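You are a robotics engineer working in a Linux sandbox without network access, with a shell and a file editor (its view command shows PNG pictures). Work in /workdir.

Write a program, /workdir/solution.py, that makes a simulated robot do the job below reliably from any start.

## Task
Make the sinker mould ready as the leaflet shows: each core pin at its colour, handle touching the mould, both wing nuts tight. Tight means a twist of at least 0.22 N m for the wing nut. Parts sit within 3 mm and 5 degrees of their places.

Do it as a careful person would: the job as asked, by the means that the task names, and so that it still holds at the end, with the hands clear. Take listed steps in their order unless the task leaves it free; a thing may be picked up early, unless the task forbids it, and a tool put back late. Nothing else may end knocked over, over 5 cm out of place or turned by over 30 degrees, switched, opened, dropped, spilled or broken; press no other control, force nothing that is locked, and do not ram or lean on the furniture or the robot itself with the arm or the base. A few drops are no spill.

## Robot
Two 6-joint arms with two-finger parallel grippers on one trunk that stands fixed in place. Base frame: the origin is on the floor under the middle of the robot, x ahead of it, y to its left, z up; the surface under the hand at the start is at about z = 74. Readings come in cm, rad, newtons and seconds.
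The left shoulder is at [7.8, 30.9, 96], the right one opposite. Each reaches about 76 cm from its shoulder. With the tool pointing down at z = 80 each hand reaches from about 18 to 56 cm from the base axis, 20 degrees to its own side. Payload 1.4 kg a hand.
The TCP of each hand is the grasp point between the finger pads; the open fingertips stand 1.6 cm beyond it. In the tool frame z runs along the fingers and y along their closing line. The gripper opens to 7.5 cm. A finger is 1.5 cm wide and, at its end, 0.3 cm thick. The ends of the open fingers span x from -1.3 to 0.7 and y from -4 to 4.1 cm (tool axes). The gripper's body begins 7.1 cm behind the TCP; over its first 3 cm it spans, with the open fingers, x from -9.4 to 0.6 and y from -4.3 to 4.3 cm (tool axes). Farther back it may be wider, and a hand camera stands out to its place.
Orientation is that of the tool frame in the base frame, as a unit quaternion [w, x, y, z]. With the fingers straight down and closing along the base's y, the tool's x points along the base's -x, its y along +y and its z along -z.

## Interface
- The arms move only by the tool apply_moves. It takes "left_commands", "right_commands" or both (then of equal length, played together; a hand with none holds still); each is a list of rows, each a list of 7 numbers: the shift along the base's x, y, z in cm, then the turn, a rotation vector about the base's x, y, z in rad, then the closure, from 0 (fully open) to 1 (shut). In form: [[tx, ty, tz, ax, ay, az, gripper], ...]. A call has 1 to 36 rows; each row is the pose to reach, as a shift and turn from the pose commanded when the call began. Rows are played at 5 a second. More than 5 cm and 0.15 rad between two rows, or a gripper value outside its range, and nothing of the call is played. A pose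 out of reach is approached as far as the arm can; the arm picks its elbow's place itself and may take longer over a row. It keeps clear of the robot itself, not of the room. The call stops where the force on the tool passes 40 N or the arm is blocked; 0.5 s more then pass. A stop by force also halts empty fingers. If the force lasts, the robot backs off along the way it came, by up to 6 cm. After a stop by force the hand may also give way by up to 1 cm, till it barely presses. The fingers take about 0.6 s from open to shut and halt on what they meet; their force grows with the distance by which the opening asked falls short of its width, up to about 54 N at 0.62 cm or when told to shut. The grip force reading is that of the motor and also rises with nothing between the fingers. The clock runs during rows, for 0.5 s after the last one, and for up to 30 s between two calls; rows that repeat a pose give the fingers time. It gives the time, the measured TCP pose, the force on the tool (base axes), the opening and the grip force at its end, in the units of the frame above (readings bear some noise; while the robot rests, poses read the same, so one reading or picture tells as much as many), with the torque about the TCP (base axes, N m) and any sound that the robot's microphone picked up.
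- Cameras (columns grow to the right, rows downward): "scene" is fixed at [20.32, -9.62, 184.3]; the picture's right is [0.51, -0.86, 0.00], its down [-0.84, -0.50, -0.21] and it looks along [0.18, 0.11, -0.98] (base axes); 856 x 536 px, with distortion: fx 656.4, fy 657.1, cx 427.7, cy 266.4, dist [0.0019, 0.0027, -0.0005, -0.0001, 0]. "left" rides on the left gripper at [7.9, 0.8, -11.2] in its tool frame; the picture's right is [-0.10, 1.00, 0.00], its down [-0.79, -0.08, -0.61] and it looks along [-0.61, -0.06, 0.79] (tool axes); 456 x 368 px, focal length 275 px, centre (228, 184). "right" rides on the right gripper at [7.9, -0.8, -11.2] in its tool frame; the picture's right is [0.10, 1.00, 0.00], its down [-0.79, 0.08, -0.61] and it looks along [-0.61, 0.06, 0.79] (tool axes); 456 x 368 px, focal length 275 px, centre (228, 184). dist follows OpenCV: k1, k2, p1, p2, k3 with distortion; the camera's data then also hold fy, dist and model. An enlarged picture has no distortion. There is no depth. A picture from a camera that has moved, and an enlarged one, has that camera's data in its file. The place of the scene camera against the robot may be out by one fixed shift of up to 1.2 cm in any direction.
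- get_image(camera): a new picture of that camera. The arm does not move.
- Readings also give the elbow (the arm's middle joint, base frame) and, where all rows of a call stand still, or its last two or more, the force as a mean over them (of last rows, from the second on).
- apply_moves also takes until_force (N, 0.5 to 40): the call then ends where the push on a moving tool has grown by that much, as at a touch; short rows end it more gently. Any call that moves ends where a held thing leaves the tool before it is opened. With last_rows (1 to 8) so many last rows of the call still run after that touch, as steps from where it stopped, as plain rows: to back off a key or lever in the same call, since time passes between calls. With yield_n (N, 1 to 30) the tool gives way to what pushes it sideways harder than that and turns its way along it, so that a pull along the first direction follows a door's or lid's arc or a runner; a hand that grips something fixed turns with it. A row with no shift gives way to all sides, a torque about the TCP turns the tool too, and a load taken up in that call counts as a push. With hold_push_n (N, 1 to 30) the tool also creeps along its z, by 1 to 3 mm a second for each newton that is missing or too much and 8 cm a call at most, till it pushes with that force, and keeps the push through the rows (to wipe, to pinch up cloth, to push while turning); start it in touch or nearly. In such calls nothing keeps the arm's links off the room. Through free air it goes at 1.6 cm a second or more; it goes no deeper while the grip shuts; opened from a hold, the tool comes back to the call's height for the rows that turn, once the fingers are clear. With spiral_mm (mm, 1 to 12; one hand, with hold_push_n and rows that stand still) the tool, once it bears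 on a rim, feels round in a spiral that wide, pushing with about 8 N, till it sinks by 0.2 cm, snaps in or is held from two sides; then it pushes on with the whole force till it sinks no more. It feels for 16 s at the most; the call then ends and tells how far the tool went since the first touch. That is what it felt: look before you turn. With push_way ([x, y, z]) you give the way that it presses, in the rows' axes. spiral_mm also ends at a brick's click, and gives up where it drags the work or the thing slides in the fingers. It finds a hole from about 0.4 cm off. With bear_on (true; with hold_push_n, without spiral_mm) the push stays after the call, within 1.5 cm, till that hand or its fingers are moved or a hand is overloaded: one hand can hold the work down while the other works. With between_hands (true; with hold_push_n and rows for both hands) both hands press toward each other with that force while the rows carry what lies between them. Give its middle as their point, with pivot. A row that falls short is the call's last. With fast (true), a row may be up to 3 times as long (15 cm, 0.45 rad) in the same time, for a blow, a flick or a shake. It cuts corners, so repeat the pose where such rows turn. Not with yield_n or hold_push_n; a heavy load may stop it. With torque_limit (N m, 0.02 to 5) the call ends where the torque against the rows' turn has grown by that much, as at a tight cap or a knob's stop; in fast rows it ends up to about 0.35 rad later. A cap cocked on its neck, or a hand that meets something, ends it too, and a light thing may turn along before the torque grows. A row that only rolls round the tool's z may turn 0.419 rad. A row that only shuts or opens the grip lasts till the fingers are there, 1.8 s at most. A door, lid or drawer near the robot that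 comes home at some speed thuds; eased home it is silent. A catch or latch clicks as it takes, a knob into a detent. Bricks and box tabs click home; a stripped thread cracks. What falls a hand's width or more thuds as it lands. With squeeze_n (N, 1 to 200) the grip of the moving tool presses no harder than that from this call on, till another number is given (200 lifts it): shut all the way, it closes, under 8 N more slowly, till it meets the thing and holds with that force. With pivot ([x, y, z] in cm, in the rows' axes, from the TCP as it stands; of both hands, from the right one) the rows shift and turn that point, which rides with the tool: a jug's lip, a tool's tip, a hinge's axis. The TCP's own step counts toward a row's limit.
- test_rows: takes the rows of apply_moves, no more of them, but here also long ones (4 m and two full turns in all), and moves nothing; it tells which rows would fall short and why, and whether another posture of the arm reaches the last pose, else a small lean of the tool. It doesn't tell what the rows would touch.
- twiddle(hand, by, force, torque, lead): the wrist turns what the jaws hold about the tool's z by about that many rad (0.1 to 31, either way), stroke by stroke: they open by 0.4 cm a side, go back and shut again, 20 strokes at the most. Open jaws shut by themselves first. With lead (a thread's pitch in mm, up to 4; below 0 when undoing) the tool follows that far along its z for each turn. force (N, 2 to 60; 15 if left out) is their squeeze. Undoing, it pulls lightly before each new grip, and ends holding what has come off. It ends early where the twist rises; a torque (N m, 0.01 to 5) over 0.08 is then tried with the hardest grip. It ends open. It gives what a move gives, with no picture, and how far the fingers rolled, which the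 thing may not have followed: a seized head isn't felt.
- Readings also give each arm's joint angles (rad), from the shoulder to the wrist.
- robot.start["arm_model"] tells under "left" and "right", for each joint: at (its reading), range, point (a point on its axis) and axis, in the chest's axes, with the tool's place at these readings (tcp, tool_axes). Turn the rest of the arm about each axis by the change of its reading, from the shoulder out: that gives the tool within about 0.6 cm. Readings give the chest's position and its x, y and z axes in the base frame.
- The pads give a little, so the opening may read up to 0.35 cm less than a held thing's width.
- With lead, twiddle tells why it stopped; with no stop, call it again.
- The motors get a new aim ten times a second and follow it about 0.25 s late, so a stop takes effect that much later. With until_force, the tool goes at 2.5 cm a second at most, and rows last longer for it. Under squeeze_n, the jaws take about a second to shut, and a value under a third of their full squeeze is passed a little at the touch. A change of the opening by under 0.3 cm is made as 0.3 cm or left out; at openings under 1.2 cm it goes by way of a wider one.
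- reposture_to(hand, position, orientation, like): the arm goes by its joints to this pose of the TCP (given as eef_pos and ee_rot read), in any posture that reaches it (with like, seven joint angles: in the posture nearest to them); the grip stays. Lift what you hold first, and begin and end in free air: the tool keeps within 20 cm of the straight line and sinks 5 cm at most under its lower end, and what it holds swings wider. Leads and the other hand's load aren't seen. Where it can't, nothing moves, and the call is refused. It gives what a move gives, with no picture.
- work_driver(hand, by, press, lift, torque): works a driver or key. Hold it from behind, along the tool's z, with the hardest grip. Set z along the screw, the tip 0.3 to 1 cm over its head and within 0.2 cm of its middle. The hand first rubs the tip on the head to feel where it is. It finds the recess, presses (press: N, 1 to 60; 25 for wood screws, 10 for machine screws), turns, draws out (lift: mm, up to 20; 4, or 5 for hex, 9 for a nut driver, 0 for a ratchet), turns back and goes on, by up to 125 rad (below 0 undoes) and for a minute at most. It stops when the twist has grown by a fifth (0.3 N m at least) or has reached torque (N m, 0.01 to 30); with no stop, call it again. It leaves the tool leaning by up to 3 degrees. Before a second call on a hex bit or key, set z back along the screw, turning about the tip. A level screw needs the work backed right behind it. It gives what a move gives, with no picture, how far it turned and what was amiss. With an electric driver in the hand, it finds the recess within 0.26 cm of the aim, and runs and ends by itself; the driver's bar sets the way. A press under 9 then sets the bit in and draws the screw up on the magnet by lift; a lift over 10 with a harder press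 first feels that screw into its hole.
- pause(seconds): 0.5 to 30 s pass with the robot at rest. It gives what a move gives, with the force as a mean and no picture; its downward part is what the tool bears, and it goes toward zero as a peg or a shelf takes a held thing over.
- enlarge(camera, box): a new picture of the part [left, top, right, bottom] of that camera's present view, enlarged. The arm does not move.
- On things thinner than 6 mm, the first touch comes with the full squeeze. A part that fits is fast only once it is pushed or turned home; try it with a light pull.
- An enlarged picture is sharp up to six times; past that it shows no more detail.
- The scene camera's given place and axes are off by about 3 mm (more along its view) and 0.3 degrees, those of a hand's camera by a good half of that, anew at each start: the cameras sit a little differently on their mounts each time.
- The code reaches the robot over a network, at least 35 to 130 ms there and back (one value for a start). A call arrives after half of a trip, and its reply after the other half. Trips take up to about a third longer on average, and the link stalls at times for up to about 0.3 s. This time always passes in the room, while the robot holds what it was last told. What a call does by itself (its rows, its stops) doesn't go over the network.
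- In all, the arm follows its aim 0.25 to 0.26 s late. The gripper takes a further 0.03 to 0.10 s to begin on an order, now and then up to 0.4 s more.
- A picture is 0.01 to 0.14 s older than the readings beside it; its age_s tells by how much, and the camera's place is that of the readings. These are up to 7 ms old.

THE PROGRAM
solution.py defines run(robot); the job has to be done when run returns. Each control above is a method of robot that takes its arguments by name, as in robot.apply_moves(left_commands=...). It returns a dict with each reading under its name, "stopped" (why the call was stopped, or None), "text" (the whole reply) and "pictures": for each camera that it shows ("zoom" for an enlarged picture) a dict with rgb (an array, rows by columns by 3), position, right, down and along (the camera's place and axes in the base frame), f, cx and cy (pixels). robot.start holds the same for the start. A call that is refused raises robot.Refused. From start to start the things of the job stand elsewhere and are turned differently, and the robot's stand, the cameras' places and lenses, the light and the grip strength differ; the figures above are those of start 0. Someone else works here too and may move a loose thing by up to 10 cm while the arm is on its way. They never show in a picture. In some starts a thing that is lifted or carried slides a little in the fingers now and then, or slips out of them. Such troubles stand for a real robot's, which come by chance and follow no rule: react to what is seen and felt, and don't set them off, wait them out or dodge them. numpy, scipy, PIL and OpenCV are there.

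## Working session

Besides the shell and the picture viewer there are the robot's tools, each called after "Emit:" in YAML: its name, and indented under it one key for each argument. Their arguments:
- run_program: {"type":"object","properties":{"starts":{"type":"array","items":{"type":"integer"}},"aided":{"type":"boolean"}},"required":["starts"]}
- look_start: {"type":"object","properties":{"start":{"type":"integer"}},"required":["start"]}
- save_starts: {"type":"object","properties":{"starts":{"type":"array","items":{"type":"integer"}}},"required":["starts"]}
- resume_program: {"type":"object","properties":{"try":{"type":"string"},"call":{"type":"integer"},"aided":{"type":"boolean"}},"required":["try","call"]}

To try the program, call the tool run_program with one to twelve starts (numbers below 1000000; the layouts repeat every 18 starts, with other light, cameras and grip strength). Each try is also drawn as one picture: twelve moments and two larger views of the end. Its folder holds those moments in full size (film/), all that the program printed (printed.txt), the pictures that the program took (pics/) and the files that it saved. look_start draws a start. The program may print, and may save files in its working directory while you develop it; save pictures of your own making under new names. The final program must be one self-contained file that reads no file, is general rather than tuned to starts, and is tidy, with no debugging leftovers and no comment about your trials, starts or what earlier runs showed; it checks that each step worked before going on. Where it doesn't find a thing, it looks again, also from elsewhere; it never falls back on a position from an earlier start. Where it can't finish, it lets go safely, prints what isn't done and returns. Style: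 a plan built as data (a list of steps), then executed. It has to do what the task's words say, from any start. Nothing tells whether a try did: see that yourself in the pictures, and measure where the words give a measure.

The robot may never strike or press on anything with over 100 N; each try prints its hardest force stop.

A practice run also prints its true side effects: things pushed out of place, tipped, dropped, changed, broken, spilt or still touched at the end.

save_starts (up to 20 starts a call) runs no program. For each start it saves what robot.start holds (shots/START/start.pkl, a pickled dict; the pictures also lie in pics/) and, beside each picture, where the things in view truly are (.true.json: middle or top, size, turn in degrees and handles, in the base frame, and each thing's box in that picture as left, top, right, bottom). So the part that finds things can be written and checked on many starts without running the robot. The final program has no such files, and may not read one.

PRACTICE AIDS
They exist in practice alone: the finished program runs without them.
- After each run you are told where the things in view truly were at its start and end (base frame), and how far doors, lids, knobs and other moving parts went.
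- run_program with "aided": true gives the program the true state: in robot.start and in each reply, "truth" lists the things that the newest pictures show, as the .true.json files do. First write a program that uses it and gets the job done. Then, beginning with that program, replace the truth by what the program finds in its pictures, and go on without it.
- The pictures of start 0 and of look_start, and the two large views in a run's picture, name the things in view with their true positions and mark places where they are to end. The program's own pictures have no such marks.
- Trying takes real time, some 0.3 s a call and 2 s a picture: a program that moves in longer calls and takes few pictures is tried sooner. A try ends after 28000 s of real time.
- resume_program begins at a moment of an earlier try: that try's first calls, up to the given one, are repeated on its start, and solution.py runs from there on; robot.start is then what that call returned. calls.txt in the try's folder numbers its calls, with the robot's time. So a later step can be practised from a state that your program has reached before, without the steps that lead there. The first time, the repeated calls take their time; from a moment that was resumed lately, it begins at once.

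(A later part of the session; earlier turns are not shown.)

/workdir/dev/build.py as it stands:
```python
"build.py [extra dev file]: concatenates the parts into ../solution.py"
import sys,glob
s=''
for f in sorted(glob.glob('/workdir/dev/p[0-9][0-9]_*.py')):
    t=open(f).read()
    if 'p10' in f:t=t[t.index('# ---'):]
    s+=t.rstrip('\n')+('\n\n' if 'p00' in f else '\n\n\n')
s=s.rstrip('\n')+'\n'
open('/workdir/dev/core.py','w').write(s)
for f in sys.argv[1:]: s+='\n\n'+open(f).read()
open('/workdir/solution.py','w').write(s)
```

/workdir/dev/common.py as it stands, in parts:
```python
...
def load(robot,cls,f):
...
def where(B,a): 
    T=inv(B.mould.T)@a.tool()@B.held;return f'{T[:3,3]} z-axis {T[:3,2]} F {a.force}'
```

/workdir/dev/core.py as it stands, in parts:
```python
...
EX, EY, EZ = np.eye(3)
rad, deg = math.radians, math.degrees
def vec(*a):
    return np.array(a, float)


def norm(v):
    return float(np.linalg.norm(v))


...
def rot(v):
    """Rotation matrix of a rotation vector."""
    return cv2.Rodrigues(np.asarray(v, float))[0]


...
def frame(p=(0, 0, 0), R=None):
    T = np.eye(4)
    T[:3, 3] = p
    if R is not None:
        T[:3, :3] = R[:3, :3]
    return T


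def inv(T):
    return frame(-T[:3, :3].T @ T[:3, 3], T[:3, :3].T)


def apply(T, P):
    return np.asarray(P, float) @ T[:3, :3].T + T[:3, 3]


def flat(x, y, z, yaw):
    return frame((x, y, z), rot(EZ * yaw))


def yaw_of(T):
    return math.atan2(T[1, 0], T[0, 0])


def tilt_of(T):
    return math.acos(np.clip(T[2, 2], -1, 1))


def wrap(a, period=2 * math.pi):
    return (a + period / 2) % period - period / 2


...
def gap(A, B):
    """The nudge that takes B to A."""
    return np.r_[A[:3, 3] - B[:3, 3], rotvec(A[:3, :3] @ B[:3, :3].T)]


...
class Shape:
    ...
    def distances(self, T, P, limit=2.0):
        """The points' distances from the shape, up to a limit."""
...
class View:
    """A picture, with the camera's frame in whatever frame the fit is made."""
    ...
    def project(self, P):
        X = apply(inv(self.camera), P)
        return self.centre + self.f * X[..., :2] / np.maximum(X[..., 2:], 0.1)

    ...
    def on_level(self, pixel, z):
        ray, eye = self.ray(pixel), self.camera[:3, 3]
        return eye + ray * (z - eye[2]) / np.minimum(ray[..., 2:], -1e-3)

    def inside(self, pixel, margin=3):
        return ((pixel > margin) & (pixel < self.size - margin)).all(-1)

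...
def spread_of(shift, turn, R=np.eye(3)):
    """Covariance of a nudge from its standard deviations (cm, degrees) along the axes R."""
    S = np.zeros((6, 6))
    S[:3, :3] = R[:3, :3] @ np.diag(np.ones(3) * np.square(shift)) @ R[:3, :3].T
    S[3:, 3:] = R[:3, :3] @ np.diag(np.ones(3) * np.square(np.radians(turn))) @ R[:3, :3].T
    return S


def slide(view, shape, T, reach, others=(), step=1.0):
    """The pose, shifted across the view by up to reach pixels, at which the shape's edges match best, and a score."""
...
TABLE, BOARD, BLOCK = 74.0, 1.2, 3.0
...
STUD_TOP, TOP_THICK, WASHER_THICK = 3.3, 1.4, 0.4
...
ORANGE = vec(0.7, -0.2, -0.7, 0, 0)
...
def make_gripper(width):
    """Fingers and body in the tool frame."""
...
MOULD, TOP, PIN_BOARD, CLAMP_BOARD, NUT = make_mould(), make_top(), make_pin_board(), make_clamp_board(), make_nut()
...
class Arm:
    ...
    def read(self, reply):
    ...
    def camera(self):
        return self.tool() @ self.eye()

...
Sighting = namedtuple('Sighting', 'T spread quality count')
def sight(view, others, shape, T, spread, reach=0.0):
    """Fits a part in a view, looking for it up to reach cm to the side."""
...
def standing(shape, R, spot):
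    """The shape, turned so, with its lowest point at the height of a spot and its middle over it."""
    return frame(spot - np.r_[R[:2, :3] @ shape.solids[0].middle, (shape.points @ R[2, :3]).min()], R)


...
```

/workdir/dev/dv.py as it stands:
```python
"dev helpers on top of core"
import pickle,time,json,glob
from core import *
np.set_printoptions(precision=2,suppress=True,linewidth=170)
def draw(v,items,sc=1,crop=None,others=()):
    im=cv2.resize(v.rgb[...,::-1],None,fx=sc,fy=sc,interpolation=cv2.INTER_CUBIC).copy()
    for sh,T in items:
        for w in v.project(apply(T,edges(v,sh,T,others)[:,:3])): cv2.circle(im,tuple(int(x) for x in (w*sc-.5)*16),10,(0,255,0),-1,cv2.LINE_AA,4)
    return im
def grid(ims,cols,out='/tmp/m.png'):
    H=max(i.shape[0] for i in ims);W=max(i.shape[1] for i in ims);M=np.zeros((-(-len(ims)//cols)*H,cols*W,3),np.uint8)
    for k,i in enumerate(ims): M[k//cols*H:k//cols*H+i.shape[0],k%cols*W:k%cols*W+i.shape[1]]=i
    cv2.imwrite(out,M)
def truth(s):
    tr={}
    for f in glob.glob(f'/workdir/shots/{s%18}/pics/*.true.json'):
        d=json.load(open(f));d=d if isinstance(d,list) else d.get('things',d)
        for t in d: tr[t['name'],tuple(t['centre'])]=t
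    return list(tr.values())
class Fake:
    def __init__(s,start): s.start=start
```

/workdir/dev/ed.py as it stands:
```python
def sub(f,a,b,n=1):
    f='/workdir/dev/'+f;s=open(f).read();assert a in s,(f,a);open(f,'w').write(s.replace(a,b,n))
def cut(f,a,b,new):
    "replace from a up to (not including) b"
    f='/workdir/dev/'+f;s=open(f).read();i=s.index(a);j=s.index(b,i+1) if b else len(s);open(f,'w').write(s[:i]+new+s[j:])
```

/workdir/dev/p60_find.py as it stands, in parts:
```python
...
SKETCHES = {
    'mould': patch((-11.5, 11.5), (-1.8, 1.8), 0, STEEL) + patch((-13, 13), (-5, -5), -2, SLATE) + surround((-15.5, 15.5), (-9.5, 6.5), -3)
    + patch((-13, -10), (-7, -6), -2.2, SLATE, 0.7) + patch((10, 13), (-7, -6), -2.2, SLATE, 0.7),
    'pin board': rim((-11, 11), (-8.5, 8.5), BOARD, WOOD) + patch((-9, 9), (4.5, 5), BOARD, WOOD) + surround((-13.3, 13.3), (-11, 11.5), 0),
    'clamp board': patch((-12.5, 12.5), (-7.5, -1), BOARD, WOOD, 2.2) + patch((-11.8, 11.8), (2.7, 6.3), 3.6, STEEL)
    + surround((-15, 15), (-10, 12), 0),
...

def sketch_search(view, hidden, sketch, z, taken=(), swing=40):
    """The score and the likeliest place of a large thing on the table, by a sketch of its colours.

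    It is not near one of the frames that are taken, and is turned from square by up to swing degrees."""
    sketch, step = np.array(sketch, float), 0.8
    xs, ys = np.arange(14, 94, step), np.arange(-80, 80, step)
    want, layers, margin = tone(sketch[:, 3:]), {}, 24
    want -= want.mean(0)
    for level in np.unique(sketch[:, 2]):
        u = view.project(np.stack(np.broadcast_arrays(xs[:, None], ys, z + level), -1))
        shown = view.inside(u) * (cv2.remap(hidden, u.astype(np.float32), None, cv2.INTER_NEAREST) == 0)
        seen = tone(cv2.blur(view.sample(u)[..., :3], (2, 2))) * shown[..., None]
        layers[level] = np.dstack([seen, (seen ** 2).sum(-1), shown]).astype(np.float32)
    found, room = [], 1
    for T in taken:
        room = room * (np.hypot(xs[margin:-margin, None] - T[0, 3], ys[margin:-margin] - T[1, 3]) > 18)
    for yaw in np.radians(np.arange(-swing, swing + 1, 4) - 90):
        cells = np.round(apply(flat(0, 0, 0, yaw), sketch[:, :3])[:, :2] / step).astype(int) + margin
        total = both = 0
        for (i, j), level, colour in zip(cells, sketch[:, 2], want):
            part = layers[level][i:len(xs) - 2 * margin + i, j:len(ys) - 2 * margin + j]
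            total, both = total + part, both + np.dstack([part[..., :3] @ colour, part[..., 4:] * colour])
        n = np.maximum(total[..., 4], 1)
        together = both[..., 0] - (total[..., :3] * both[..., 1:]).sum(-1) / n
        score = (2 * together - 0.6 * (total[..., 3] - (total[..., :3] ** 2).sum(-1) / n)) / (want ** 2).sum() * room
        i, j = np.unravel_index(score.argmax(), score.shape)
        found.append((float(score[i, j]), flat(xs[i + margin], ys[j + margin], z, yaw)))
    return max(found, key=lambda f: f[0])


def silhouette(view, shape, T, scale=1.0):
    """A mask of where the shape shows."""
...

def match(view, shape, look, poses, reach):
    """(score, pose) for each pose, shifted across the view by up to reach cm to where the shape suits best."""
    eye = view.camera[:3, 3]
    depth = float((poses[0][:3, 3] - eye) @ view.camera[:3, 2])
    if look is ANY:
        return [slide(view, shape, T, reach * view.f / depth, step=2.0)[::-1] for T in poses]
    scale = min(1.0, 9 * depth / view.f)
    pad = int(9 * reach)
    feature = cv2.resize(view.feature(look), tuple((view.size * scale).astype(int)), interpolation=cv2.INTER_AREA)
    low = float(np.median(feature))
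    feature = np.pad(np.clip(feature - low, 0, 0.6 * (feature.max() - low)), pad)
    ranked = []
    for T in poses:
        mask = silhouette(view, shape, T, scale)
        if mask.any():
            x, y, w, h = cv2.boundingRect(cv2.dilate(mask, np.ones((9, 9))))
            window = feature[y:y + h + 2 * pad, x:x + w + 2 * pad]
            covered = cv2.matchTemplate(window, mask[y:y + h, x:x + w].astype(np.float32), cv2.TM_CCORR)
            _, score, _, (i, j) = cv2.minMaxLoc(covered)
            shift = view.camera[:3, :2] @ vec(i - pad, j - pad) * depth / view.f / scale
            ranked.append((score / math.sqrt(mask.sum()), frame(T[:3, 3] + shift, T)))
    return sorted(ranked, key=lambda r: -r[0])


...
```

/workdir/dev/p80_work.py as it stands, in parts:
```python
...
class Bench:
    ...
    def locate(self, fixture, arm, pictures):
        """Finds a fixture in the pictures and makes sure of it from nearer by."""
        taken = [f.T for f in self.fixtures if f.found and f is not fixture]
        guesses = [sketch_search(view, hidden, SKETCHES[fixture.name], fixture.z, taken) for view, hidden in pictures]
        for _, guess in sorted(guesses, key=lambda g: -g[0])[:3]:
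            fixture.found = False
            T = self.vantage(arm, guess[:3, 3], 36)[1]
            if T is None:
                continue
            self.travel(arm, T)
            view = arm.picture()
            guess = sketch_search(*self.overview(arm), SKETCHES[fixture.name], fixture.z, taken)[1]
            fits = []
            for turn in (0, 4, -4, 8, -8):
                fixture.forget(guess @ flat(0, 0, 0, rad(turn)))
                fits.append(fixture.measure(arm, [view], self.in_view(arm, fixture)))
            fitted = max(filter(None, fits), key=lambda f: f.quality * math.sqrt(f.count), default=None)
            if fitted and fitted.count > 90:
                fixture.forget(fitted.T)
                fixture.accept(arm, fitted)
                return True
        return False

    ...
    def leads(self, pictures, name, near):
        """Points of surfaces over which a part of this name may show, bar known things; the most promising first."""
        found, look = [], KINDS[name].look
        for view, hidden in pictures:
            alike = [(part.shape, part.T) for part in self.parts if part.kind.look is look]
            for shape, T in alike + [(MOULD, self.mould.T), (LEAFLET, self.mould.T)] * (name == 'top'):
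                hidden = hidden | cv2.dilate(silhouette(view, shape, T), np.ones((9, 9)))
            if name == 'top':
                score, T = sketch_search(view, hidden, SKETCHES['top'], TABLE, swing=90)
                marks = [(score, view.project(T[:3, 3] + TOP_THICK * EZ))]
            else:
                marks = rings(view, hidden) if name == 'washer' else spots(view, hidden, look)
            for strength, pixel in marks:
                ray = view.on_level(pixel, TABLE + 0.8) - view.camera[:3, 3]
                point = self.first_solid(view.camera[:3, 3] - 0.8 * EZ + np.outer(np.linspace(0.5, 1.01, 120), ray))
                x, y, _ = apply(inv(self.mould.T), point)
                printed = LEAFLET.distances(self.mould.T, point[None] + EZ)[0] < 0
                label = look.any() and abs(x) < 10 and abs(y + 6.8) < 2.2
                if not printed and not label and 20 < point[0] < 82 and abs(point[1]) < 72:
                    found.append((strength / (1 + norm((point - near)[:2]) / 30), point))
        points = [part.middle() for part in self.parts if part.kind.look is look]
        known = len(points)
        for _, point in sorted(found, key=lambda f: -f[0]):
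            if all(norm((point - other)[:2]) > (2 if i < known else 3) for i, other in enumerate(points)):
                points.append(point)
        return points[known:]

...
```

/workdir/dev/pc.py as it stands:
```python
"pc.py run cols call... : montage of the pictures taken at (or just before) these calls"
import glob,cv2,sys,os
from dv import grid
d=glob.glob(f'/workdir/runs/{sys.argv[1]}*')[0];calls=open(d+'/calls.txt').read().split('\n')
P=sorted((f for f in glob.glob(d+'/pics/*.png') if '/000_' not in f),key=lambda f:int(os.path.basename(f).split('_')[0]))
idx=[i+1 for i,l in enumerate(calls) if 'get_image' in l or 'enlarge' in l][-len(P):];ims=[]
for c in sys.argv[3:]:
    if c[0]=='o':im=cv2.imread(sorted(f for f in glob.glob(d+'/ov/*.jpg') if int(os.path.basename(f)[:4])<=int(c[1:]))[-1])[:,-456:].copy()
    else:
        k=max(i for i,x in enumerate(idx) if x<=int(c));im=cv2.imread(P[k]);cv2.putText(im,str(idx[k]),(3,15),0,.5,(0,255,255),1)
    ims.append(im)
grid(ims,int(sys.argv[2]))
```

```bash
cd /workdir/dev; cat > e.py <<'EOF'
from ed import *
# sketch search: wider grid, and a mask of allowed places
cut('p60_find.py','def sketch_search(','    want, layers, margin','''def sketch_search(view, hidden, sketch, z, allowed, swing=40):
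    """The score and the likeliest place of a large thing, by a sketch of its colours.

    allowed(x, y) tells where it may be, and it is turned from square by up to swing degrees."""
    sketch, step = np.array(sketch, float), 0.8
    xs, ys = np.arange(0, 97, step), np.arange(-84, 84, step)
''')
cut('p60_find.py','    found, room = [], 1','    for yaw in np.radians(np.arange(-swing','''    found, room = [], allowed(xs[margin:-margin, None], ys[margin:-margin])
''')
sub('p60_find.py',"""        score = (2 * together - 0.6 * (total[..., 3] - (total[..., :3] ** 2).sum(-1) / n)) / (want ** 2).sum() * room
        i, j = np.unravel_index(score.argmax(), score.shape)""","""        score = (2 * together - 0.6 * (total[..., 3] - (total[..., :3] ** 2).sum(-1) / n)) / (want ** 2).sum()
        i, j = np.unravel_index(np.where(room, score, -9).argmax(), score.shape)""")
sub('p80_work.py',"""        taken = [f.T for f in self.fixtures if f.found and f is not fixture]
        guesses = [sketch_search(view, hidden, SKETCHES[fixture.name], fixture.z, taken) for view, hidden in pictures]
""","""        taken = [f.T for f in self.fixtures if f.found and f is not fixture]

        def free(x, y):
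            return functools.reduce(np.logical_and, [np.hypot(x - T[0, 3], y - T[1, 3]) > 18 for T in taken], x > 32)

        guesses = [sketch_search(view, hidden, SKETCHES[fixture.name], fixture.z, free) for view, hidden in pictures]
""")
sub('p80_work.py',"SKETCHES[fixture.name], fixture.z, taken)[1]","SKETCHES[fixture.name], fixture.z, free)[1]")
sub('p80_work.py',"sketch_search(view, hidden, SKETCHES['top'], TABLE, swing=90)","sketch_search(view, hidden, SKETCHES['top'], TABLE, lambda x, y: x > 20, 90)")
EOF
python e.py; python build.py; cat > t21.py <<'EOF'
from dv import *
import sys,time
D=pickle.load(open('tops.pkl','rb'));rng=np.random.default_rng(0);ims=[]
for d in D:
    t=d['truth'];v=View(d['pic'],d['camera']);c=vec(*t['centre']);Tt=flat(*c,rad(t['yaw']))
    g=(make_gripper(round(d['width'],2)),d['tool']);others=[g]+list(zip((MOULD,PIN_BOARD,CLAMP_BOARD),d['fix']))
    hid=cv2.dilate(silhouette(v,*g),np.ones((7,7)))
    P=apply(Tt,np.outer(np.linspace(-12,12,13),EX));u=v.project(P);ins=v.inside(u);vis=np.mean([i and not hid[int(p[1]),int(p[0])] for i,p in zip(ins,u)])
    dist=norm(c-v.camera[:3,3])
    if vis<.6 or dist>48:continue
    pt=c+np.r_[rng.uniform(-5,5,2),0];t0=time.time()
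    col=np.outer(np.arange(TABLE+4.625,TABLE-.1,-.05),EZ)
    def floor(p):
        pts=col+p*(1,1,0);return pts[np.any([s.distances(T,pts)<=0 for s,T in others[1:]]+[pts[:,2]<=TABLE],axis=0).argmax()][2]
    z=floor(pt)
    sc,T=sketch_search(v,hid,SKETCHES['top'],z,lambda x,y:np.hypot(x-pt[0],y-pt[1])<9,90)
    mid=T[:3,3]+TOP_THICK*EZ;T=frame(v.on_level(v.project(mid),floor(mid)+TOP_THICK)-TOP_THICK*EZ,T)
    res=[]
    for turn in(0,math.pi):
      for dx in(0,-3,3):
        for tilt in(0,-22,22):
            S=Sighting(T@flat(dx,0,0,turn)@frame((0,0,1.4),rot(EX*rad(tilt)))@frame((0,0,-1.4)),spread_of(1.,(12,12,6)),0,0)
            for reach in(1.3,.5):S=sight(v,others,TOP,S.T,S.spread+spread_of(.5,3),reach)
            res.append((S.quality*math.sqrt(S.count),S,turn,dx,tilt))
    res.sort(key=lambda r:-r[0]);S=res[0][1];m=apply(inv(Tt),apply(S.T,(0,0,.7)))
    ok=abs(m[0])<2 and abs(m[1])<2.5 and abs(wrap(yaw_of(S.T)-rad(t['yaw'])))<.12 and abs(deg(tilt_of(S.T))-t['tilt'])<5
    print(d['run'][4:],d['call'],f'vis {vis:.1f} d {dist:.0f} sk {sc:.2f}',apply(inv(Tt),T[:3,3]).round(1),round(deg(wrap(yaw_of(T)-rad(t['yaw']),math.pi))),'OK ' if ok else 'BAD',m.round(1),f'q {S.quality:.2f} n {S.count} tilt {deg(tilt_of(S.T)):.0f} hits',sum(norm(gap(r[1].T,S.T))<.4 for r in res),f'{time.time()-t0:.1f}s')
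EOF
./r t21.py
```

```text
start15 645 vis 0.6 d 42 sk 0.19 [-0.4 -1.3 -1.8] -2 OK  [ 0.7 -1.1 -0.2] q 0.85 n 303 tilt 24 hits 1 1.5s
start15 647 vis 1.0 d 44 sk 0.34 [ 0.4 -2.9 -0.6] 2 OK  [ 0.6 -1.6  0.3] q 0.82 n 521 tilt 24 hits 1 1.7s
start15 649 vis 1.0 d 26 sk 0.36 [-12.4   3.5  -1.8] -2 BAD [-14.6   3.   -3. ] q 0.94 n 120 tilt 39 hits 1 1.8s
start15 652 vis 1.0 d 25 sk 0.37 [ 6.  -1.3 -1.8] -2 BAD [ 6.  -1.2 -2.1] q 0.55 n 224 tilt 27 hits 1 1.8s
start15 663 vis 1.0 d 48 sk 0.59 [-8.4  8.3 -1.8] 82 BAD [-8.5  5.5 -0.8] q 0.63 n 255 tilt 12 hits 1 1.7s
start15 671 vis 1.0 d 25 sk 0.35 [ 8.4 -1.3 -1.8] -2 BAD [ 5.2 -1.1 -1. ] q 0.53 n 176 tilt 9 hits 1 1.7s
start15 687 vis 1.0 d 25 sk 0.35 [ 8.4 -1.3 -1.8] -2 BAD [ 4.8 -0.5 -1.4] q 0.57 n 206 tilt 7 hits 1 1.7s
start15 690 vis 1.0 d 24 sk 0.40 [10.  -1.3 -1.8] -2 BAD [ 6.7 -1.2 -2.1] q 0.44 n 184 tilt 26 hits 1 1.6s
start15 693 vis 0.7 d 35 sk 0.34 [ 6.  -0.5 -1.8] 2 BAD [ 3.6 -0.4 -0.5] q 0.69 n 269 tilt 23 hits 1 1.5s
start15 707 vis 1.0 d 42 sk 0.38 [ 0.4 -1.3 -1.8] 2 OK  [ 0.7 -1.  -0. ] q 0.91 n 571 tilt 24 hits 1 1.6s
start15 717 vis 1.0 d 25 sk 0.28 [ 7.4 -0.8 -1.8] -2 BAD [ 4.  -0.5 -0.5] q 0.51 n 298 tilt 23 hits 1 1.7s
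start15 720 vis 1.0 d 24 sk 0.36 [ 0.4 -0.5 -1.8] -2 OK  [ 0.6 -1.1 -0.2] q 0.81 n 519 tilt 24 hits 1 1.7s
start15 732 vis 0.6 d 34 sk 0.29 [-6.8  5.1 -1.8] 70 BAD [-6.5  8.1 -1. ] q 0.49 n 203 tilt 10 hits 1 1.7s
start15 738 vis 0.7 d 28 sk 0.39 [-9.2  7.5 -1.8] -86 BAD [-7.9  8.5 -1. ] q 0.54 n 222 tilt 10 hits 1 1.7s
start8 597 vis 0.9 d 31 sk 1.07 [ 0.1  1.  -0.7] -2 OK  [0.1 0.3 0.2] q 0.98 n 597 tilt 1 hits 2 1.7s
start8 599 vis 0.9 d 32 sk 1.04 [ 0.9  0.2 -0.7] 2 OK  [0.  0.3 0.3] q 0.97 n 360 tilt 0 hits 2 1.6s
start8 688 vis 1.0 d 35 sk 1.17 [ 0.1  1.  -0.7] -2 OK  [0.1 0.4 0.2] q 0.90 n 552 tilt 0 hits 2 1.8s
start8 695 vis 1.0 d 24 sk 1.10 [-0.7  0.2 -0.7] 2 OK  [-0.   0.3  0.2] q 0.98 n 629 tilt 0 hits 3 2.0s
start8 729 vis 0.8 d 35 sk 1.00 [ 0.3  1.  -0.7] -1 OK  [0.1 0.3 0.2] q 0.97 n 494 tilt 1 hits 2 1.8s
start8 731 vis 0.7 d 36 sk 0.82 [ 0.3  0.2 -0.7] 3 OK  [0.  0.3 0.3] q 0.97 n 277 tilt 1 hits 3 1.7s
start8 733 vis 1.0 d 26 sk 1.13 [ 0.3  1.  -0.7] -1 OK  [0.1 0.3 0.3] q 0.97 n 587 tilt 0 hits 1 1.9s
start2 707 vis 0.6 d 40 sk 0.86 [ 1.6  2.9 -1.7] -4 OK  [-0.1  1.7 -0.2] q 0.96 n 384 tilt 1 hits 5 1.6s
start2 709 vis 1.0 d 22 sk 1.00 [-0.   3.3 -1.7] 0 OK  [-0.4  1.9 -0.3] q 0.81 n 495 tilt 1 hits 1 1.9s
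start2 712 vis 0.8 d 23 sk 0.96 [ 0.8  3.1 -1.7] 0 OK  [ 0.6  2.  -0.6] q 0.79 n 417 tilt 4 hits 2 1.8s
start2 893 vis 0.9 d 21 sk 0.66 [-0.8  1.4 -1. ] 10 BAD [-3.3  0.6 -0.2] q 0.61 n 282 tilt 6 hits 1 1.8s
start2 896 vis 1.0 d 24 sk 0.34 [-0.6  0.4 -1. ] -2 OK  [-0.9  0.6 -0. ] q 0.94 n 508 tilt 7 hits 3 1.8s
start2 899 vis 0.7 d 19 sk 0.70 [ 0.7  4.5 -4. ] -2 BAD [ 0.4  4.  -3.9] q 1.00 n 100 tilt 5 hits 1 1.5s
```

```bash
cd /workdir/dev; python - <<'EOF'
s=open('t21.py').read()
i=s.index("    sc,T=sketch_search");j=s.index("    res.sort(")
s=s[:i]+'''    mode=sys.argv[1];starts=[];sc=0
    if 's' in mode:
        sc,T=sketch_search(v,hid,SKETCHES['top'],z,lambda x,y:np.hypot(x-pt[0],y-pt[1])<9,90)
        mid=T[:3,3]+TOP_THICK*EZ;starts+=[frame(v.on_level(v.project(mid),floor(mid)+TOP_THICK)-TOP_THICK*EZ,T)]
    if 'e' in mode:
        poses=[standing(TOP,rot(EZ*rad(a))@rot(EX*rad(b)),vec(*pt[:2],z)) for a in range(0,180,5) for b in (0,22,-22)]
        r=sorted((slide(v,TOP,P,7*v.f/dist,step=3.)[::-1] for P in poses),key=lambda r:-r[0]);starts+=[x[1] for x in r[:int(sys.argv[2])]]
    def refine(T):
        S=Sighting(T,spread_of(1.,(12,12,6)),0,0)
        for reach in(1.3,.5):S=sight(v,others,TOP,S.T,S.spread+spread_of(.5,3),reach)
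        return (S.quality**2*math.sqrt(S.count),S)
    res=[refine(T) for T in starts];T=starts[0]
    for it in range(3):
        b=max(res,key=lambda r:r[0]);tilt=lambda a:frame((0,0,1.4),rot(EX*rad(a)))@frame((0,0,-1.4))
        new=[refine(b[1].T@X) for X in [flat(dx,0,0,turn) for dx in (0,3,-3) for turn in (0,math.pi)][1:]+[tilt(20),tilt(-20)]];res+=new
        if max(r[0] for r in new)<b[0]+.3:break
'''+s[j:]
s=s.replace("    print(d['run'][4:]","    N.append(ok)\n    if not ok:print(d['run'][4:]").replace("ims=[]","N=[]")+"print(sum(N),len(N))\n"
open('t22.py','w').write(s)
EOF
(./r t22.py se 6 > /tmp/o1 &  ./r t22.py e 10 > /tmp/o2; wait); cat /tmp/o1 /tmp/o2
```

```text
start15 647 vis 1.0 d 44 sk 0.34 [ 0.4 -2.9 -0.6] 2 BAD [ 0.2 -2.1 -1.7] q 0.80 n 255 tilt 34 hits 1 3.2s
start15 649 vis 1.0 d 26 sk 0.36 [-12.4   3.5  -1.8] -2 BAD [-4.1  2.  -7.1] q 0.96 n 96 tilt 37 hits 3 7.2s
start15 652 vis 1.0 d 25 sk 0.37 [ 6.  -1.3 -1.8] -2 BAD [ 5.  -2.  -2.5] q 0.88 n 81 tilt 43 hits 1 6.6s
start15 663 vis 1.0 d 48 sk 0.59 [-8.4  8.3 -1.8] 82 BAD [ 0.2 -2.  -3.3] q 0.99 n 104 tilt 9 hits 1 3.1s
start15 671 vis 1.0 d 25 sk 0.35 [ 8.4 -1.3 -1.8] -2 BAD [ 3.4 -2.4 -2.1] q 0.92 n 57 tilt 44 hits 1 7.4s
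start15 687 vis 1.0 d 25 sk 0.35 [ 8.4 -1.3 -1.8] -2 BAD [-2.9 -0.4 -5.1] q 0.94 n 112 tilt 38 hits 2 7.0s
start15 690 vis 1.0 d 24 sk 0.40 [10.  -1.3 -1.8] -2 BAD [ 2.4  1.6 -6.1] q 0.97 n 95 tilt 56 hits 1 7.3s
start15 693 vis 0.7 d 35 sk 0.34 [ 6.  -0.5 -1.8] 2 BAD [ 6.9  3.2 -5. ] q 0.72 n 100 tilt 55 hits 2 4.0s
start15 707 vis 1.0 d 42 sk 0.38 [ 0.4 -1.3 -1.8] 2 BAD [ 1.2 -1.7 -1.9] q 0.76 n 316 tilt 34 hits 1 3.2s
start15 717 vis 1.0 d 25 sk 0.28 [ 7.4 -0.8 -1.8] -2 BAD [ 2.5 -2.5 -1.1] q 0.58 n 223 tilt 32 hits 1 7.1s
start15 732 vis 0.6 d 34 sk 0.29 [-6.8  5.1 -1.8] 70 BAD [ 0.9 -0.7 -0.8] q 1.00 n 94 tilt 24 hits 1 3.7s
start15 738 vis 0.7 d 28 sk 0.39 [-9.2  7.5 -1.8] -86 BAD [-9.8  7.5 -0.7] q 0.49 n 197 tilt 2 hits 1 5.9s
start2 893 vis 0.9 d 21 sk 0.66 [-0.8  1.4 -1. ] 10 BAD [-6.4 -4.6 -0.9] q 0.67 n 115 tilt 3 hits 1 11.0s
start2 899 vis 0.7 d 19 sk 0.70 [ 0.7  4.5 -4. ] -2 BAD [ 0.5  3.9 -4. ] q 1.00 n 99 tilt 3 hits 1 10.1s
13 27
start15 645 vis 0.6 d 42 sk 0.00 [ 0.  -1.7 -4.5] -10 BAD [ 1.1 -1.6 -4.9] q 0.96 n 51 tilt 17 hits 1 2.8s
start15 647 vis 1.0 d 44 sk 0.00 [ 0.2 -3.5 -1.6] 0 BAD [ 0.2 -2.1 -1.7] q 0.80 n 255 tilt 34 hits 1 2.5s
start15 649 vis 1.0 d 26 sk 0.00 [-3.6  0.8 -5.5] 0 BAD [-4.1  2.  -7.1] q 0.96 n 96 tilt 37 hits 3 6.3s
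start15 652 vis 1.0 d 25 sk 0.00 [ 0.6 -1.6 -3.5] 5 BAD [ 5.  -2.  -2.5] q 0.88 n 81 tilt 43 hits 1 6.5s
start15 671 vis 1.0 d 25 sk 0.00 [ 1.4 -1.1 -4.7] -10 BAD [ 3.4 -2.4 -2.1] q 0.92 n 57 tilt 44 hits 1 6.7s
start15 687 vis 1.0 d 25 sk 0.00 [ 0.8 -0.8 -4.6] -15 BAD [-2.9 -0.4 -5.1] q 0.94 n 112 tilt 38 hits 2 6.6s
start15 690 vis 1.0 d 24 sk 0.00 [ 1.6  0.1 -5.4] 0 BAD [ 2.1  1.5 -6.3] q 0.97 n 95 tilt 43 hits 3 6.5s
start15 693 vis 0.7 d 35 sk 0.00 [ 6.5  2.7 -5.6] 15 BAD [ 3.   4.7 -5.9] q 0.74 n 146 tilt 19 hits 2 3.5s
start15 707 vis 1.0 d 42 sk 0.00 [ 1.4 -3.1 -2.3] -5 BAD [ 1.2 -1.7 -1.9] q 0.76 n 316 tilt 34 hits 1 2.6s
start15 717 vis 1.0 d 25 sk 0.00 [ 4.  -5.4 -0.8] -10 BAD [ 2.5 -2.5 -1.1] q 0.58 n 223 tilt 32 hits 1 6.1s
start15 720 vis 1.0 d 24 sk 0.00 [ 0.5 -0.4 -4.9] 0 BAD [ 2.   1.4 -5.9] q 0.95 n 95 tilt 27 hits 2 6.9s
start15 732 vis 0.6 d 34 sk 0.00 [ 2.3 -0.2 -4.8] -10 BAD [ 0.9 -0.7 -0.8] q 1.00 n 94 tilt 24 hits 1 2.9s
start15 738 vis 0.7 d 28 sk 0.00 [-8.1  0.6 -6.4] 20 BAD [-8.2  1.4 -4.9] q 0.68 n 108 tilt 23 hits 1 5.1s
start2 893 vis 0.9 d 21 sk 0.00 [ -7.  -11.   -5.5] 79 BAD [-6.4 -4.6 -0.9] q 0.67 n 115 tilt 3 hits 1 7.9s
start2 899 vis 0.7 d 19 sk 0.00 [-3.2  0.9 -8.1] 4 BAD [-0.   4.  -3.5] q 0.99 n 108 tilt 14 hits 1 12.8s
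12 27
```

```bash
cd /workdir/dev; ./r pc.py 027_start15 3 645 647 649 663 707 738
```

```text
(no output)
```

View /tmp/m.png

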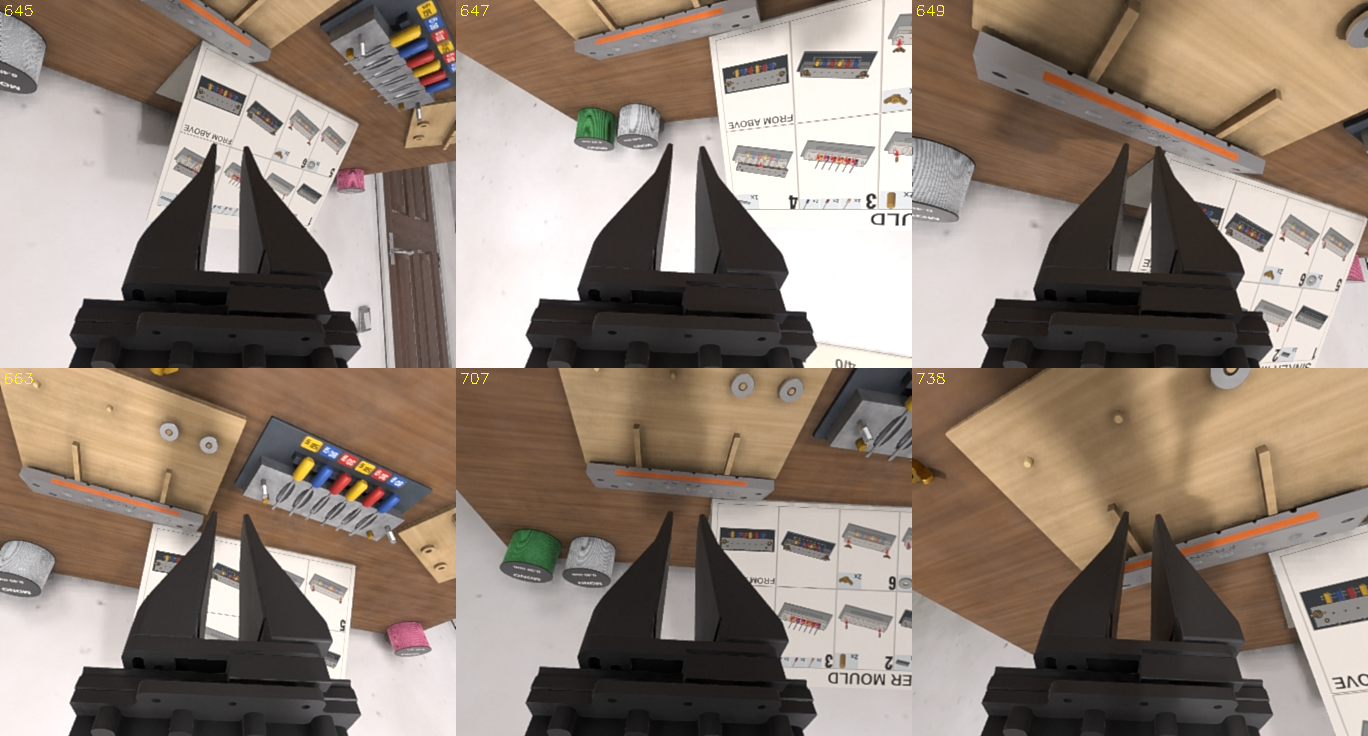

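```bash
cd /workdir/dev; cat > e.py <<'EOF'
from ed import *
sub('p60_find.py','def match(view','''def stripes(view, hidden, z):
    """Frames in which the top may lie at about a height, going by the orange streaks that show."""
    feature = np.clip(view.feature(ORANGE) + 60, 0, 255).astype(np.uint8)
    streaks = (feature > cv2.medianBlur(feature, 25) + 18.0) & (hidden == 0)
    count, labels, stats, _ = cv2.connectedComponentsWithStats(streaks.astype(np.uint8))
    found = []
    for label in (i for i in range(1, count) if norm(stats[i, 2:4]) > 40):
        P = view.on_level(np.argwhere(labels == label)[:, ::-1] + 0.5, z + 0.9)[:, :2]
        _, spans, (along, _) = np.linalg.svd(P - P.mean(0), full_matrices=False)
        along = along * np.sign(np.cross(np.r_[along, 0], np.r_[P.mean(0) - view.camera[:2, 3], 0])[2])
        ends = np.sort((P - P.mean(0)) @ along)[[0, -1]]
        if 7 < ends[1] - ends[0] < 24 and spans[0] > 8 * spans[1]:
            start = flat(*P.mean(0), z, math.atan2(along[1], along[0]))
            found += [start @ frame((x, 2.8, 0)) for x in {round(x) for x in (ends[0] + 9, ends[1] - 9)}]
    return found


def match(view''')
EOF
python e.py; python build.py; python - <<'EOF'
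s=open('t21.py').read()
i=s.index("    res=[]");j=s.index("    res.sort(")
s=s[:i]+'''    st=[X for X in stripes(v,hid,z) if norm(X[:2,3]-pt[:2])<12]
    tip=lambda a:frame((0,-2.8,.9),rot(EX*rad(a)))@frame((0,2.8,-.9))
    G=[X@tip(a) for X in st for a in(0,-20,20,-40)]+[T@flat(dx,0,0,turn) for dx in(0,-3,3) for turn in(0,math.pi)];res=[]
    for X in G:
        S=Sighting(X,spread_of(1.,(12,12,6)),0,0)
        for reach in(1.3,.5):S=sight(v,others,TOP,S.T,S.spread+spread_of(.5,3),reach)
        res.append((S.quality**2*math.sqrt(S.count)*(S.count>150),S))
'''+s[j:]
s=s.replace("sk {sc:.2f}'","st {len(st)} sk {sc:.2f}'").replace("apply(inv(Tt),T[:3,3]).round(1),round(deg(wrap(yaw_of(T)-rad(t['yaw']),math.pi))),","")
open('t22.py','w').write(s)
EOF
./r t22.py
```

```text
start15 645 vis 0.6 d 42 st 2 sk 0.19 OK  [ 0.1 -0.4 -0.9] q 0.90 n 316 tilt 23 hits 2 1.5s
start15 647 vis 1.0 d 44 st 2 sk 0.34 OK  [ 0.6 -1.4  0.2] q 0.87 n 550 tilt 23 hits 5 1.7s
start15 649 vis 1.0 d 26 st 2 sk 0.36 BAD [-4.3  2.8 -4.4] q 0.87 n 211 tilt 36 hits 1 1.8s
start15 652 vis 1.0 d 25 st 2 sk 0.37 BAD [ 4.9  2.5 -4.3] q 0.80 n 205 tilt 40 hits 1 1.7s
start15 663 vis 1.0 d 48 st 2 sk 0.59 OK  [ 0.8 -1.1 -0. ] q 0.93 n 595 tilt 24 hits 1 1.6s
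start15 671 vis 1.0 d 25 st 2 sk 0.35 OK  [ 0.6  1.7 -2.6] q 0.70 n 358 tilt 20 hits 1 1.8s
start15 687 vis 1.0 d 25 st 2 sk 0.35 BAD [-3.4  2.7 -4.4] q 0.83 n 202 tilt 35 hits 1 1.8s
start15 690 vis 1.0 d 24 st 2 sk 0.40 OK  [ 0.4 -0.4 -0.8] q 0.71 n 447 tilt 23 hits 1 1.7s
start15 693 vis 0.7 d 35 st 2 sk 0.34 OK  [ 0.7 -0.7 -0.3] q 0.81 n 352 tilt 24 hits 1 1.4s
start15 707 vis 1.0 d 42 st 2 sk 0.38 OK  [-0.2  1.1 -2.1] q 0.78 n 420 tilt 21 hits 3 1.5s
start15 717 vis 1.0 d 25 st 2 sk 0.28 OK  [ 0.2 -1.  -0.1] q 0.81 n 527 tilt 24 hits 2 1.7s
start15 720 vis 1.0 d 24 st 2 sk 0.36 OK  [ 0.2  0.1 -1. ] q 0.66 n 392 tilt 23 hits 1 1.7s
start15 732 vis 0.6 d 34 st 0 sk 0.29 BAD [-6.5  8.1 -1. ] q 0.49 n 203 tilt 10 hits 1 1.1s
start15 738 vis 0.7 d 28 st 2 sk 0.39 OK  [ 0.4  0.1 -1.1] q 0.75 n 287 tilt 23 hits 1 1.6s
start8 597 vis 0.9 d 31 st 1 sk 1.07 OK  [0.1 0.3 0.2] q 0.98 n 597 tilt 1 hits 3 1.6s
start8 599 vis 0.9 d 32 st 0 sk 1.04 OK  [0.  0.3 0.3] q 0.97 n 360 tilt 0 hits 1 1.3s
start8 688 vis 1.0 d 35 st 0 sk 1.17 OK  [0.1 0.4 0.2] q 0.90 n 552 tilt 0 hits 1 1.3s
start8 695 vis 1.0 d 24 st 0 sk 1.10 OK  [-0.   0.3  0.2] q 0.98 n 629 tilt 0 hits 1 1.4s
start8 729 vis 0.8 d 35 st 2 sk 1.00 OK  [0.1 0.3 0.2] q 0.97 n 496 tilt 1 hits 3 1.7s
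start8 731 vis 0.7 d 36 st 0 sk 0.82 OK  [0.  0.3 0.3] q 0.97 n 277 tilt 1 hits 1 1.2s
start8 733 vis 1.0 d 26 st 2 sk 1.13 OK  [0.1 0.3 0.3] q 0.97 n 587 tilt 0 hits 3 1.9s
start2 707 vis 0.6 d 40 st 2 sk 0.86 OK  [-0.4  1.5  0.1] q 0.96 n 385 tilt 0 hits 3 1.5s
start2 709 vis 1.0 d 22 st 2 sk 1.00 OK  [-0.5  1.6  0. ] q 0.99 n 634 tilt 0 hits 3 1.9s
start2 712 vis 0.8 d 23 st 1 sk 0.96 OK  [-0.3  1.6  0.1] q 0.94 n 505 tilt 0 hits 1 1.5s
start2 893 vis 0.9 d 21 st 2 sk 0.66 OK  [-1.   0.6 -0.1] q 0.94 n 475 tilt 7 hits 3 2.0s
start2 896 vis 1.0 d 24 st 1 sk 0.34 OK  [-0.9  0.6 -0.1] q 0.94 n 508 tilt 7 hits 3 1.7s
start2 899 vis 0.7 d 19 st 2 sk 0.70 OK  [-0.6  0.9 -1.3] q 0.64 n 153 tilt 5 hits 1 1.6s
```

```bash
cd /workdir/dev; cat > st1.py <<'EOF'
"align statistics: calls against elbow angle"
import glob,re,pickle,sys,math,numpy as np
rows=[]
for d in sorted(sum((glob.glob(f'/workdir/runs/{r}*') for r in sys.argv[1:]),[])):
    try:R=pickle.load(open(d+'/rec.pkl','rb'))
    except Exception:continue
    last=0;step=''
    for l in open(d+'/log.txt'):
        m=re.match(r'\[(\d+) \d+s\] (<|CHECK)(.*)',l)
        if not m:continue
        n=int(m[1])
        if m[2]=='CHECK':step=[w for w in('dowel','pin','top','washer','nut') if w in l][0]
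        if m[3].startswith(' align') and n<=len(R):
            k=[r for r in R[last:n] if r[0]=='apply_moves'][-1:] 
            if k:
                h='right' if 'right_commands' in k[0][1] else 'left';j=k[0][2][h+'_joint angles'];rows.append((round(math.degrees(j[3])-90),n-last,step))
        last=n
for lo,hi in((-70,-50),(-50,-45),(-45,-40),(-40,-35),(-35,-25),(-25,-10),(-10,60)):
    print(lo,hi,' '.join(f'{s[0]}{c}' for q,c,s in rows if lo<=q<hi))
EOF
python st1.py 025 026 027
```

```text
Traceback (most recent call last):
  File "/workdir/dev/st1.py", line 12, in <module>
    if m[2]=='CHECK':step=[w for w in('dowel','pin','top','washer','nut') if w in l][0]
                          ~~~~~~~~~~~~~~~~~~~~~~~~~~~~~~~~~~~~~~~~~~~~~~~~~~~~~~~~~~^^^
IndexError: list index out of range
```

```bash
cd /workdir/dev; sed -i "s/if w in l\]\[0\]/if w in l+' nut'][0]/" st1.py; python st1.py 025 026 027
```

```text
-70 -50 t24 t29 t48 t47 t41 t43 t55 t55 t30 t56 t48 t55 t55 t55 t26 t55 t55 t50 t55 t55 t40 t51 t55
-50 -45 t22 t12 t32 t14 t55 t55 t55 t48 t55 t55 t55 t55 t47
-45 -40 d27 d26 d22 t11 d32 p24 p21 t6 t15 n15
-40 -35 d26 p16 p18 n30 d27 d32 d27 d23 d11 d10 d31 d13 d8 d23 d14 d15 d14 d10 d10 d24 d16 d15 d9 d21 d13 d11 d10 d18 d17 d10 d25 d22 d14 d11 d19 d11 d20 d17 d25 d10 d40 d20 d10 d10 d19 d23 d18 d13 d18 d24 w20 d30 d25 d39 p14 t33 w22 d39 d44 p14 p19 p17 w22 n22 d11 p22
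-35 -25 d29 p17 p11 p10 t16 w15 w14 n14 d8 d30 d9 d9 d27 d10 p38 p9 t11 t6 t11 w18 n19 p28 p16 p15 w20 n20 p16 p36 p24 p18 p52 d32 p32 p25 p27 p53 t25 w19 n15 p25 p9 p36 p9
-25 -10 w18 p14 p28 t11 t22 d20 p24 d27 p9
-10 60 p20 p30 p42 n26
```

```bash
cd /workdir/runs; for d in 027_start*; do echo $d $(grep -c "fix mould" $d/log.txt) none: $(grep "fix mould.*none" $d/log.txt | awk '$NF>=40{print $1 $NF}' | tr '\n' ' ' | cut -c1-400); done; awk '/CHECKPOINT/{s=$0} /fix mould .* q /{if($7<0.7)print FILENAME,$0}' 027_start{0,2,15}/log.txt | cut -c1-120 | head -20
```

```text
027_start0 215 none: [81444 [82848 [95480 [96153 [96570 [107943 [109241 [110342 [122492 [1504114
027_start15 345 none:
027_start2 327 none: [866370 [879135 [88370 [197053
027_start8 344 none:
027_start0/log.txt [1053 660s]   fix mould right q 0.67 n 89 [-0.07  0.12 -0.03] [-0.01  0.01  0.21]
027_start0/log.txt [1116 714s]   fix mould left q 0.56 n 93 [-0.08 -0.06 -0.01] [-0.03  0.09 -0.04]
027_start0/log.txt [1261 847s]   fix mould right q 0.65 n 88 [-0.06  0.21 -0.02] [0.03 0.   0.24]
027_start2/log.txt [863 540s]   fix mould right q 0.67 n 219 [-0.12  0.12 -0.  ] [0.04 0.1  0.08]
027_start2/log.txt [876 552s]   fix mould left q 0.60 n 48 [ 0.12 -0.13  0.21] [ 0.13  0.04 -0.02]
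027_start2/log.txt [880 555s]   fix mould right q 0.58 n 103 [-0.02 -0.01 -0.03] [-0.02 -0.    0.04]
027_start2/log.txt [889 559s]   fix mould right q 0.68 n 37 [0.2  0.14 0.24] [ 0.19 -0.12 -0.04]
027_start2/log.txt [899 563s]   fix mould right q 0.68 n 53 [ 0.14 -0.19  0.15] [-0.03 -0.04 -0.1 ]
027_start2/log.txt [1103 680s]   fix mould right q 0.61 n 71 [-0.08  0.01 -0.07] [-0.06  0.09  0.06]
027_start2/log.txt [1109 682s]   fix mould right q 0.67 n 60 [-0.04  0.1   0.04] [ 0.1  -0.    0.09]
027_start2/log.txt [1156 710s]   fix mould right q 0.68 n 105 [-0.04 -0.08 -0.02] [-0.03  0.1  -0.12]
027_start2/log.txt [1256 760s]   fix mould right q 0.69 n 100 [0.03 0.04 0.01] [ 0.03 -0.06  0.04]
027_start2/log.txt [1301 791s]   fix mould left q 0.68 n 74 [-0.25 -0.08 -0.15] [ 0.05  0.15 -0.18]
027_start2/log.txt [1610 1028s]   fix mould right q 0.63 n 83 [-0.05  0.22 -0.04] [ 0.04 -0.01  0.17]
```

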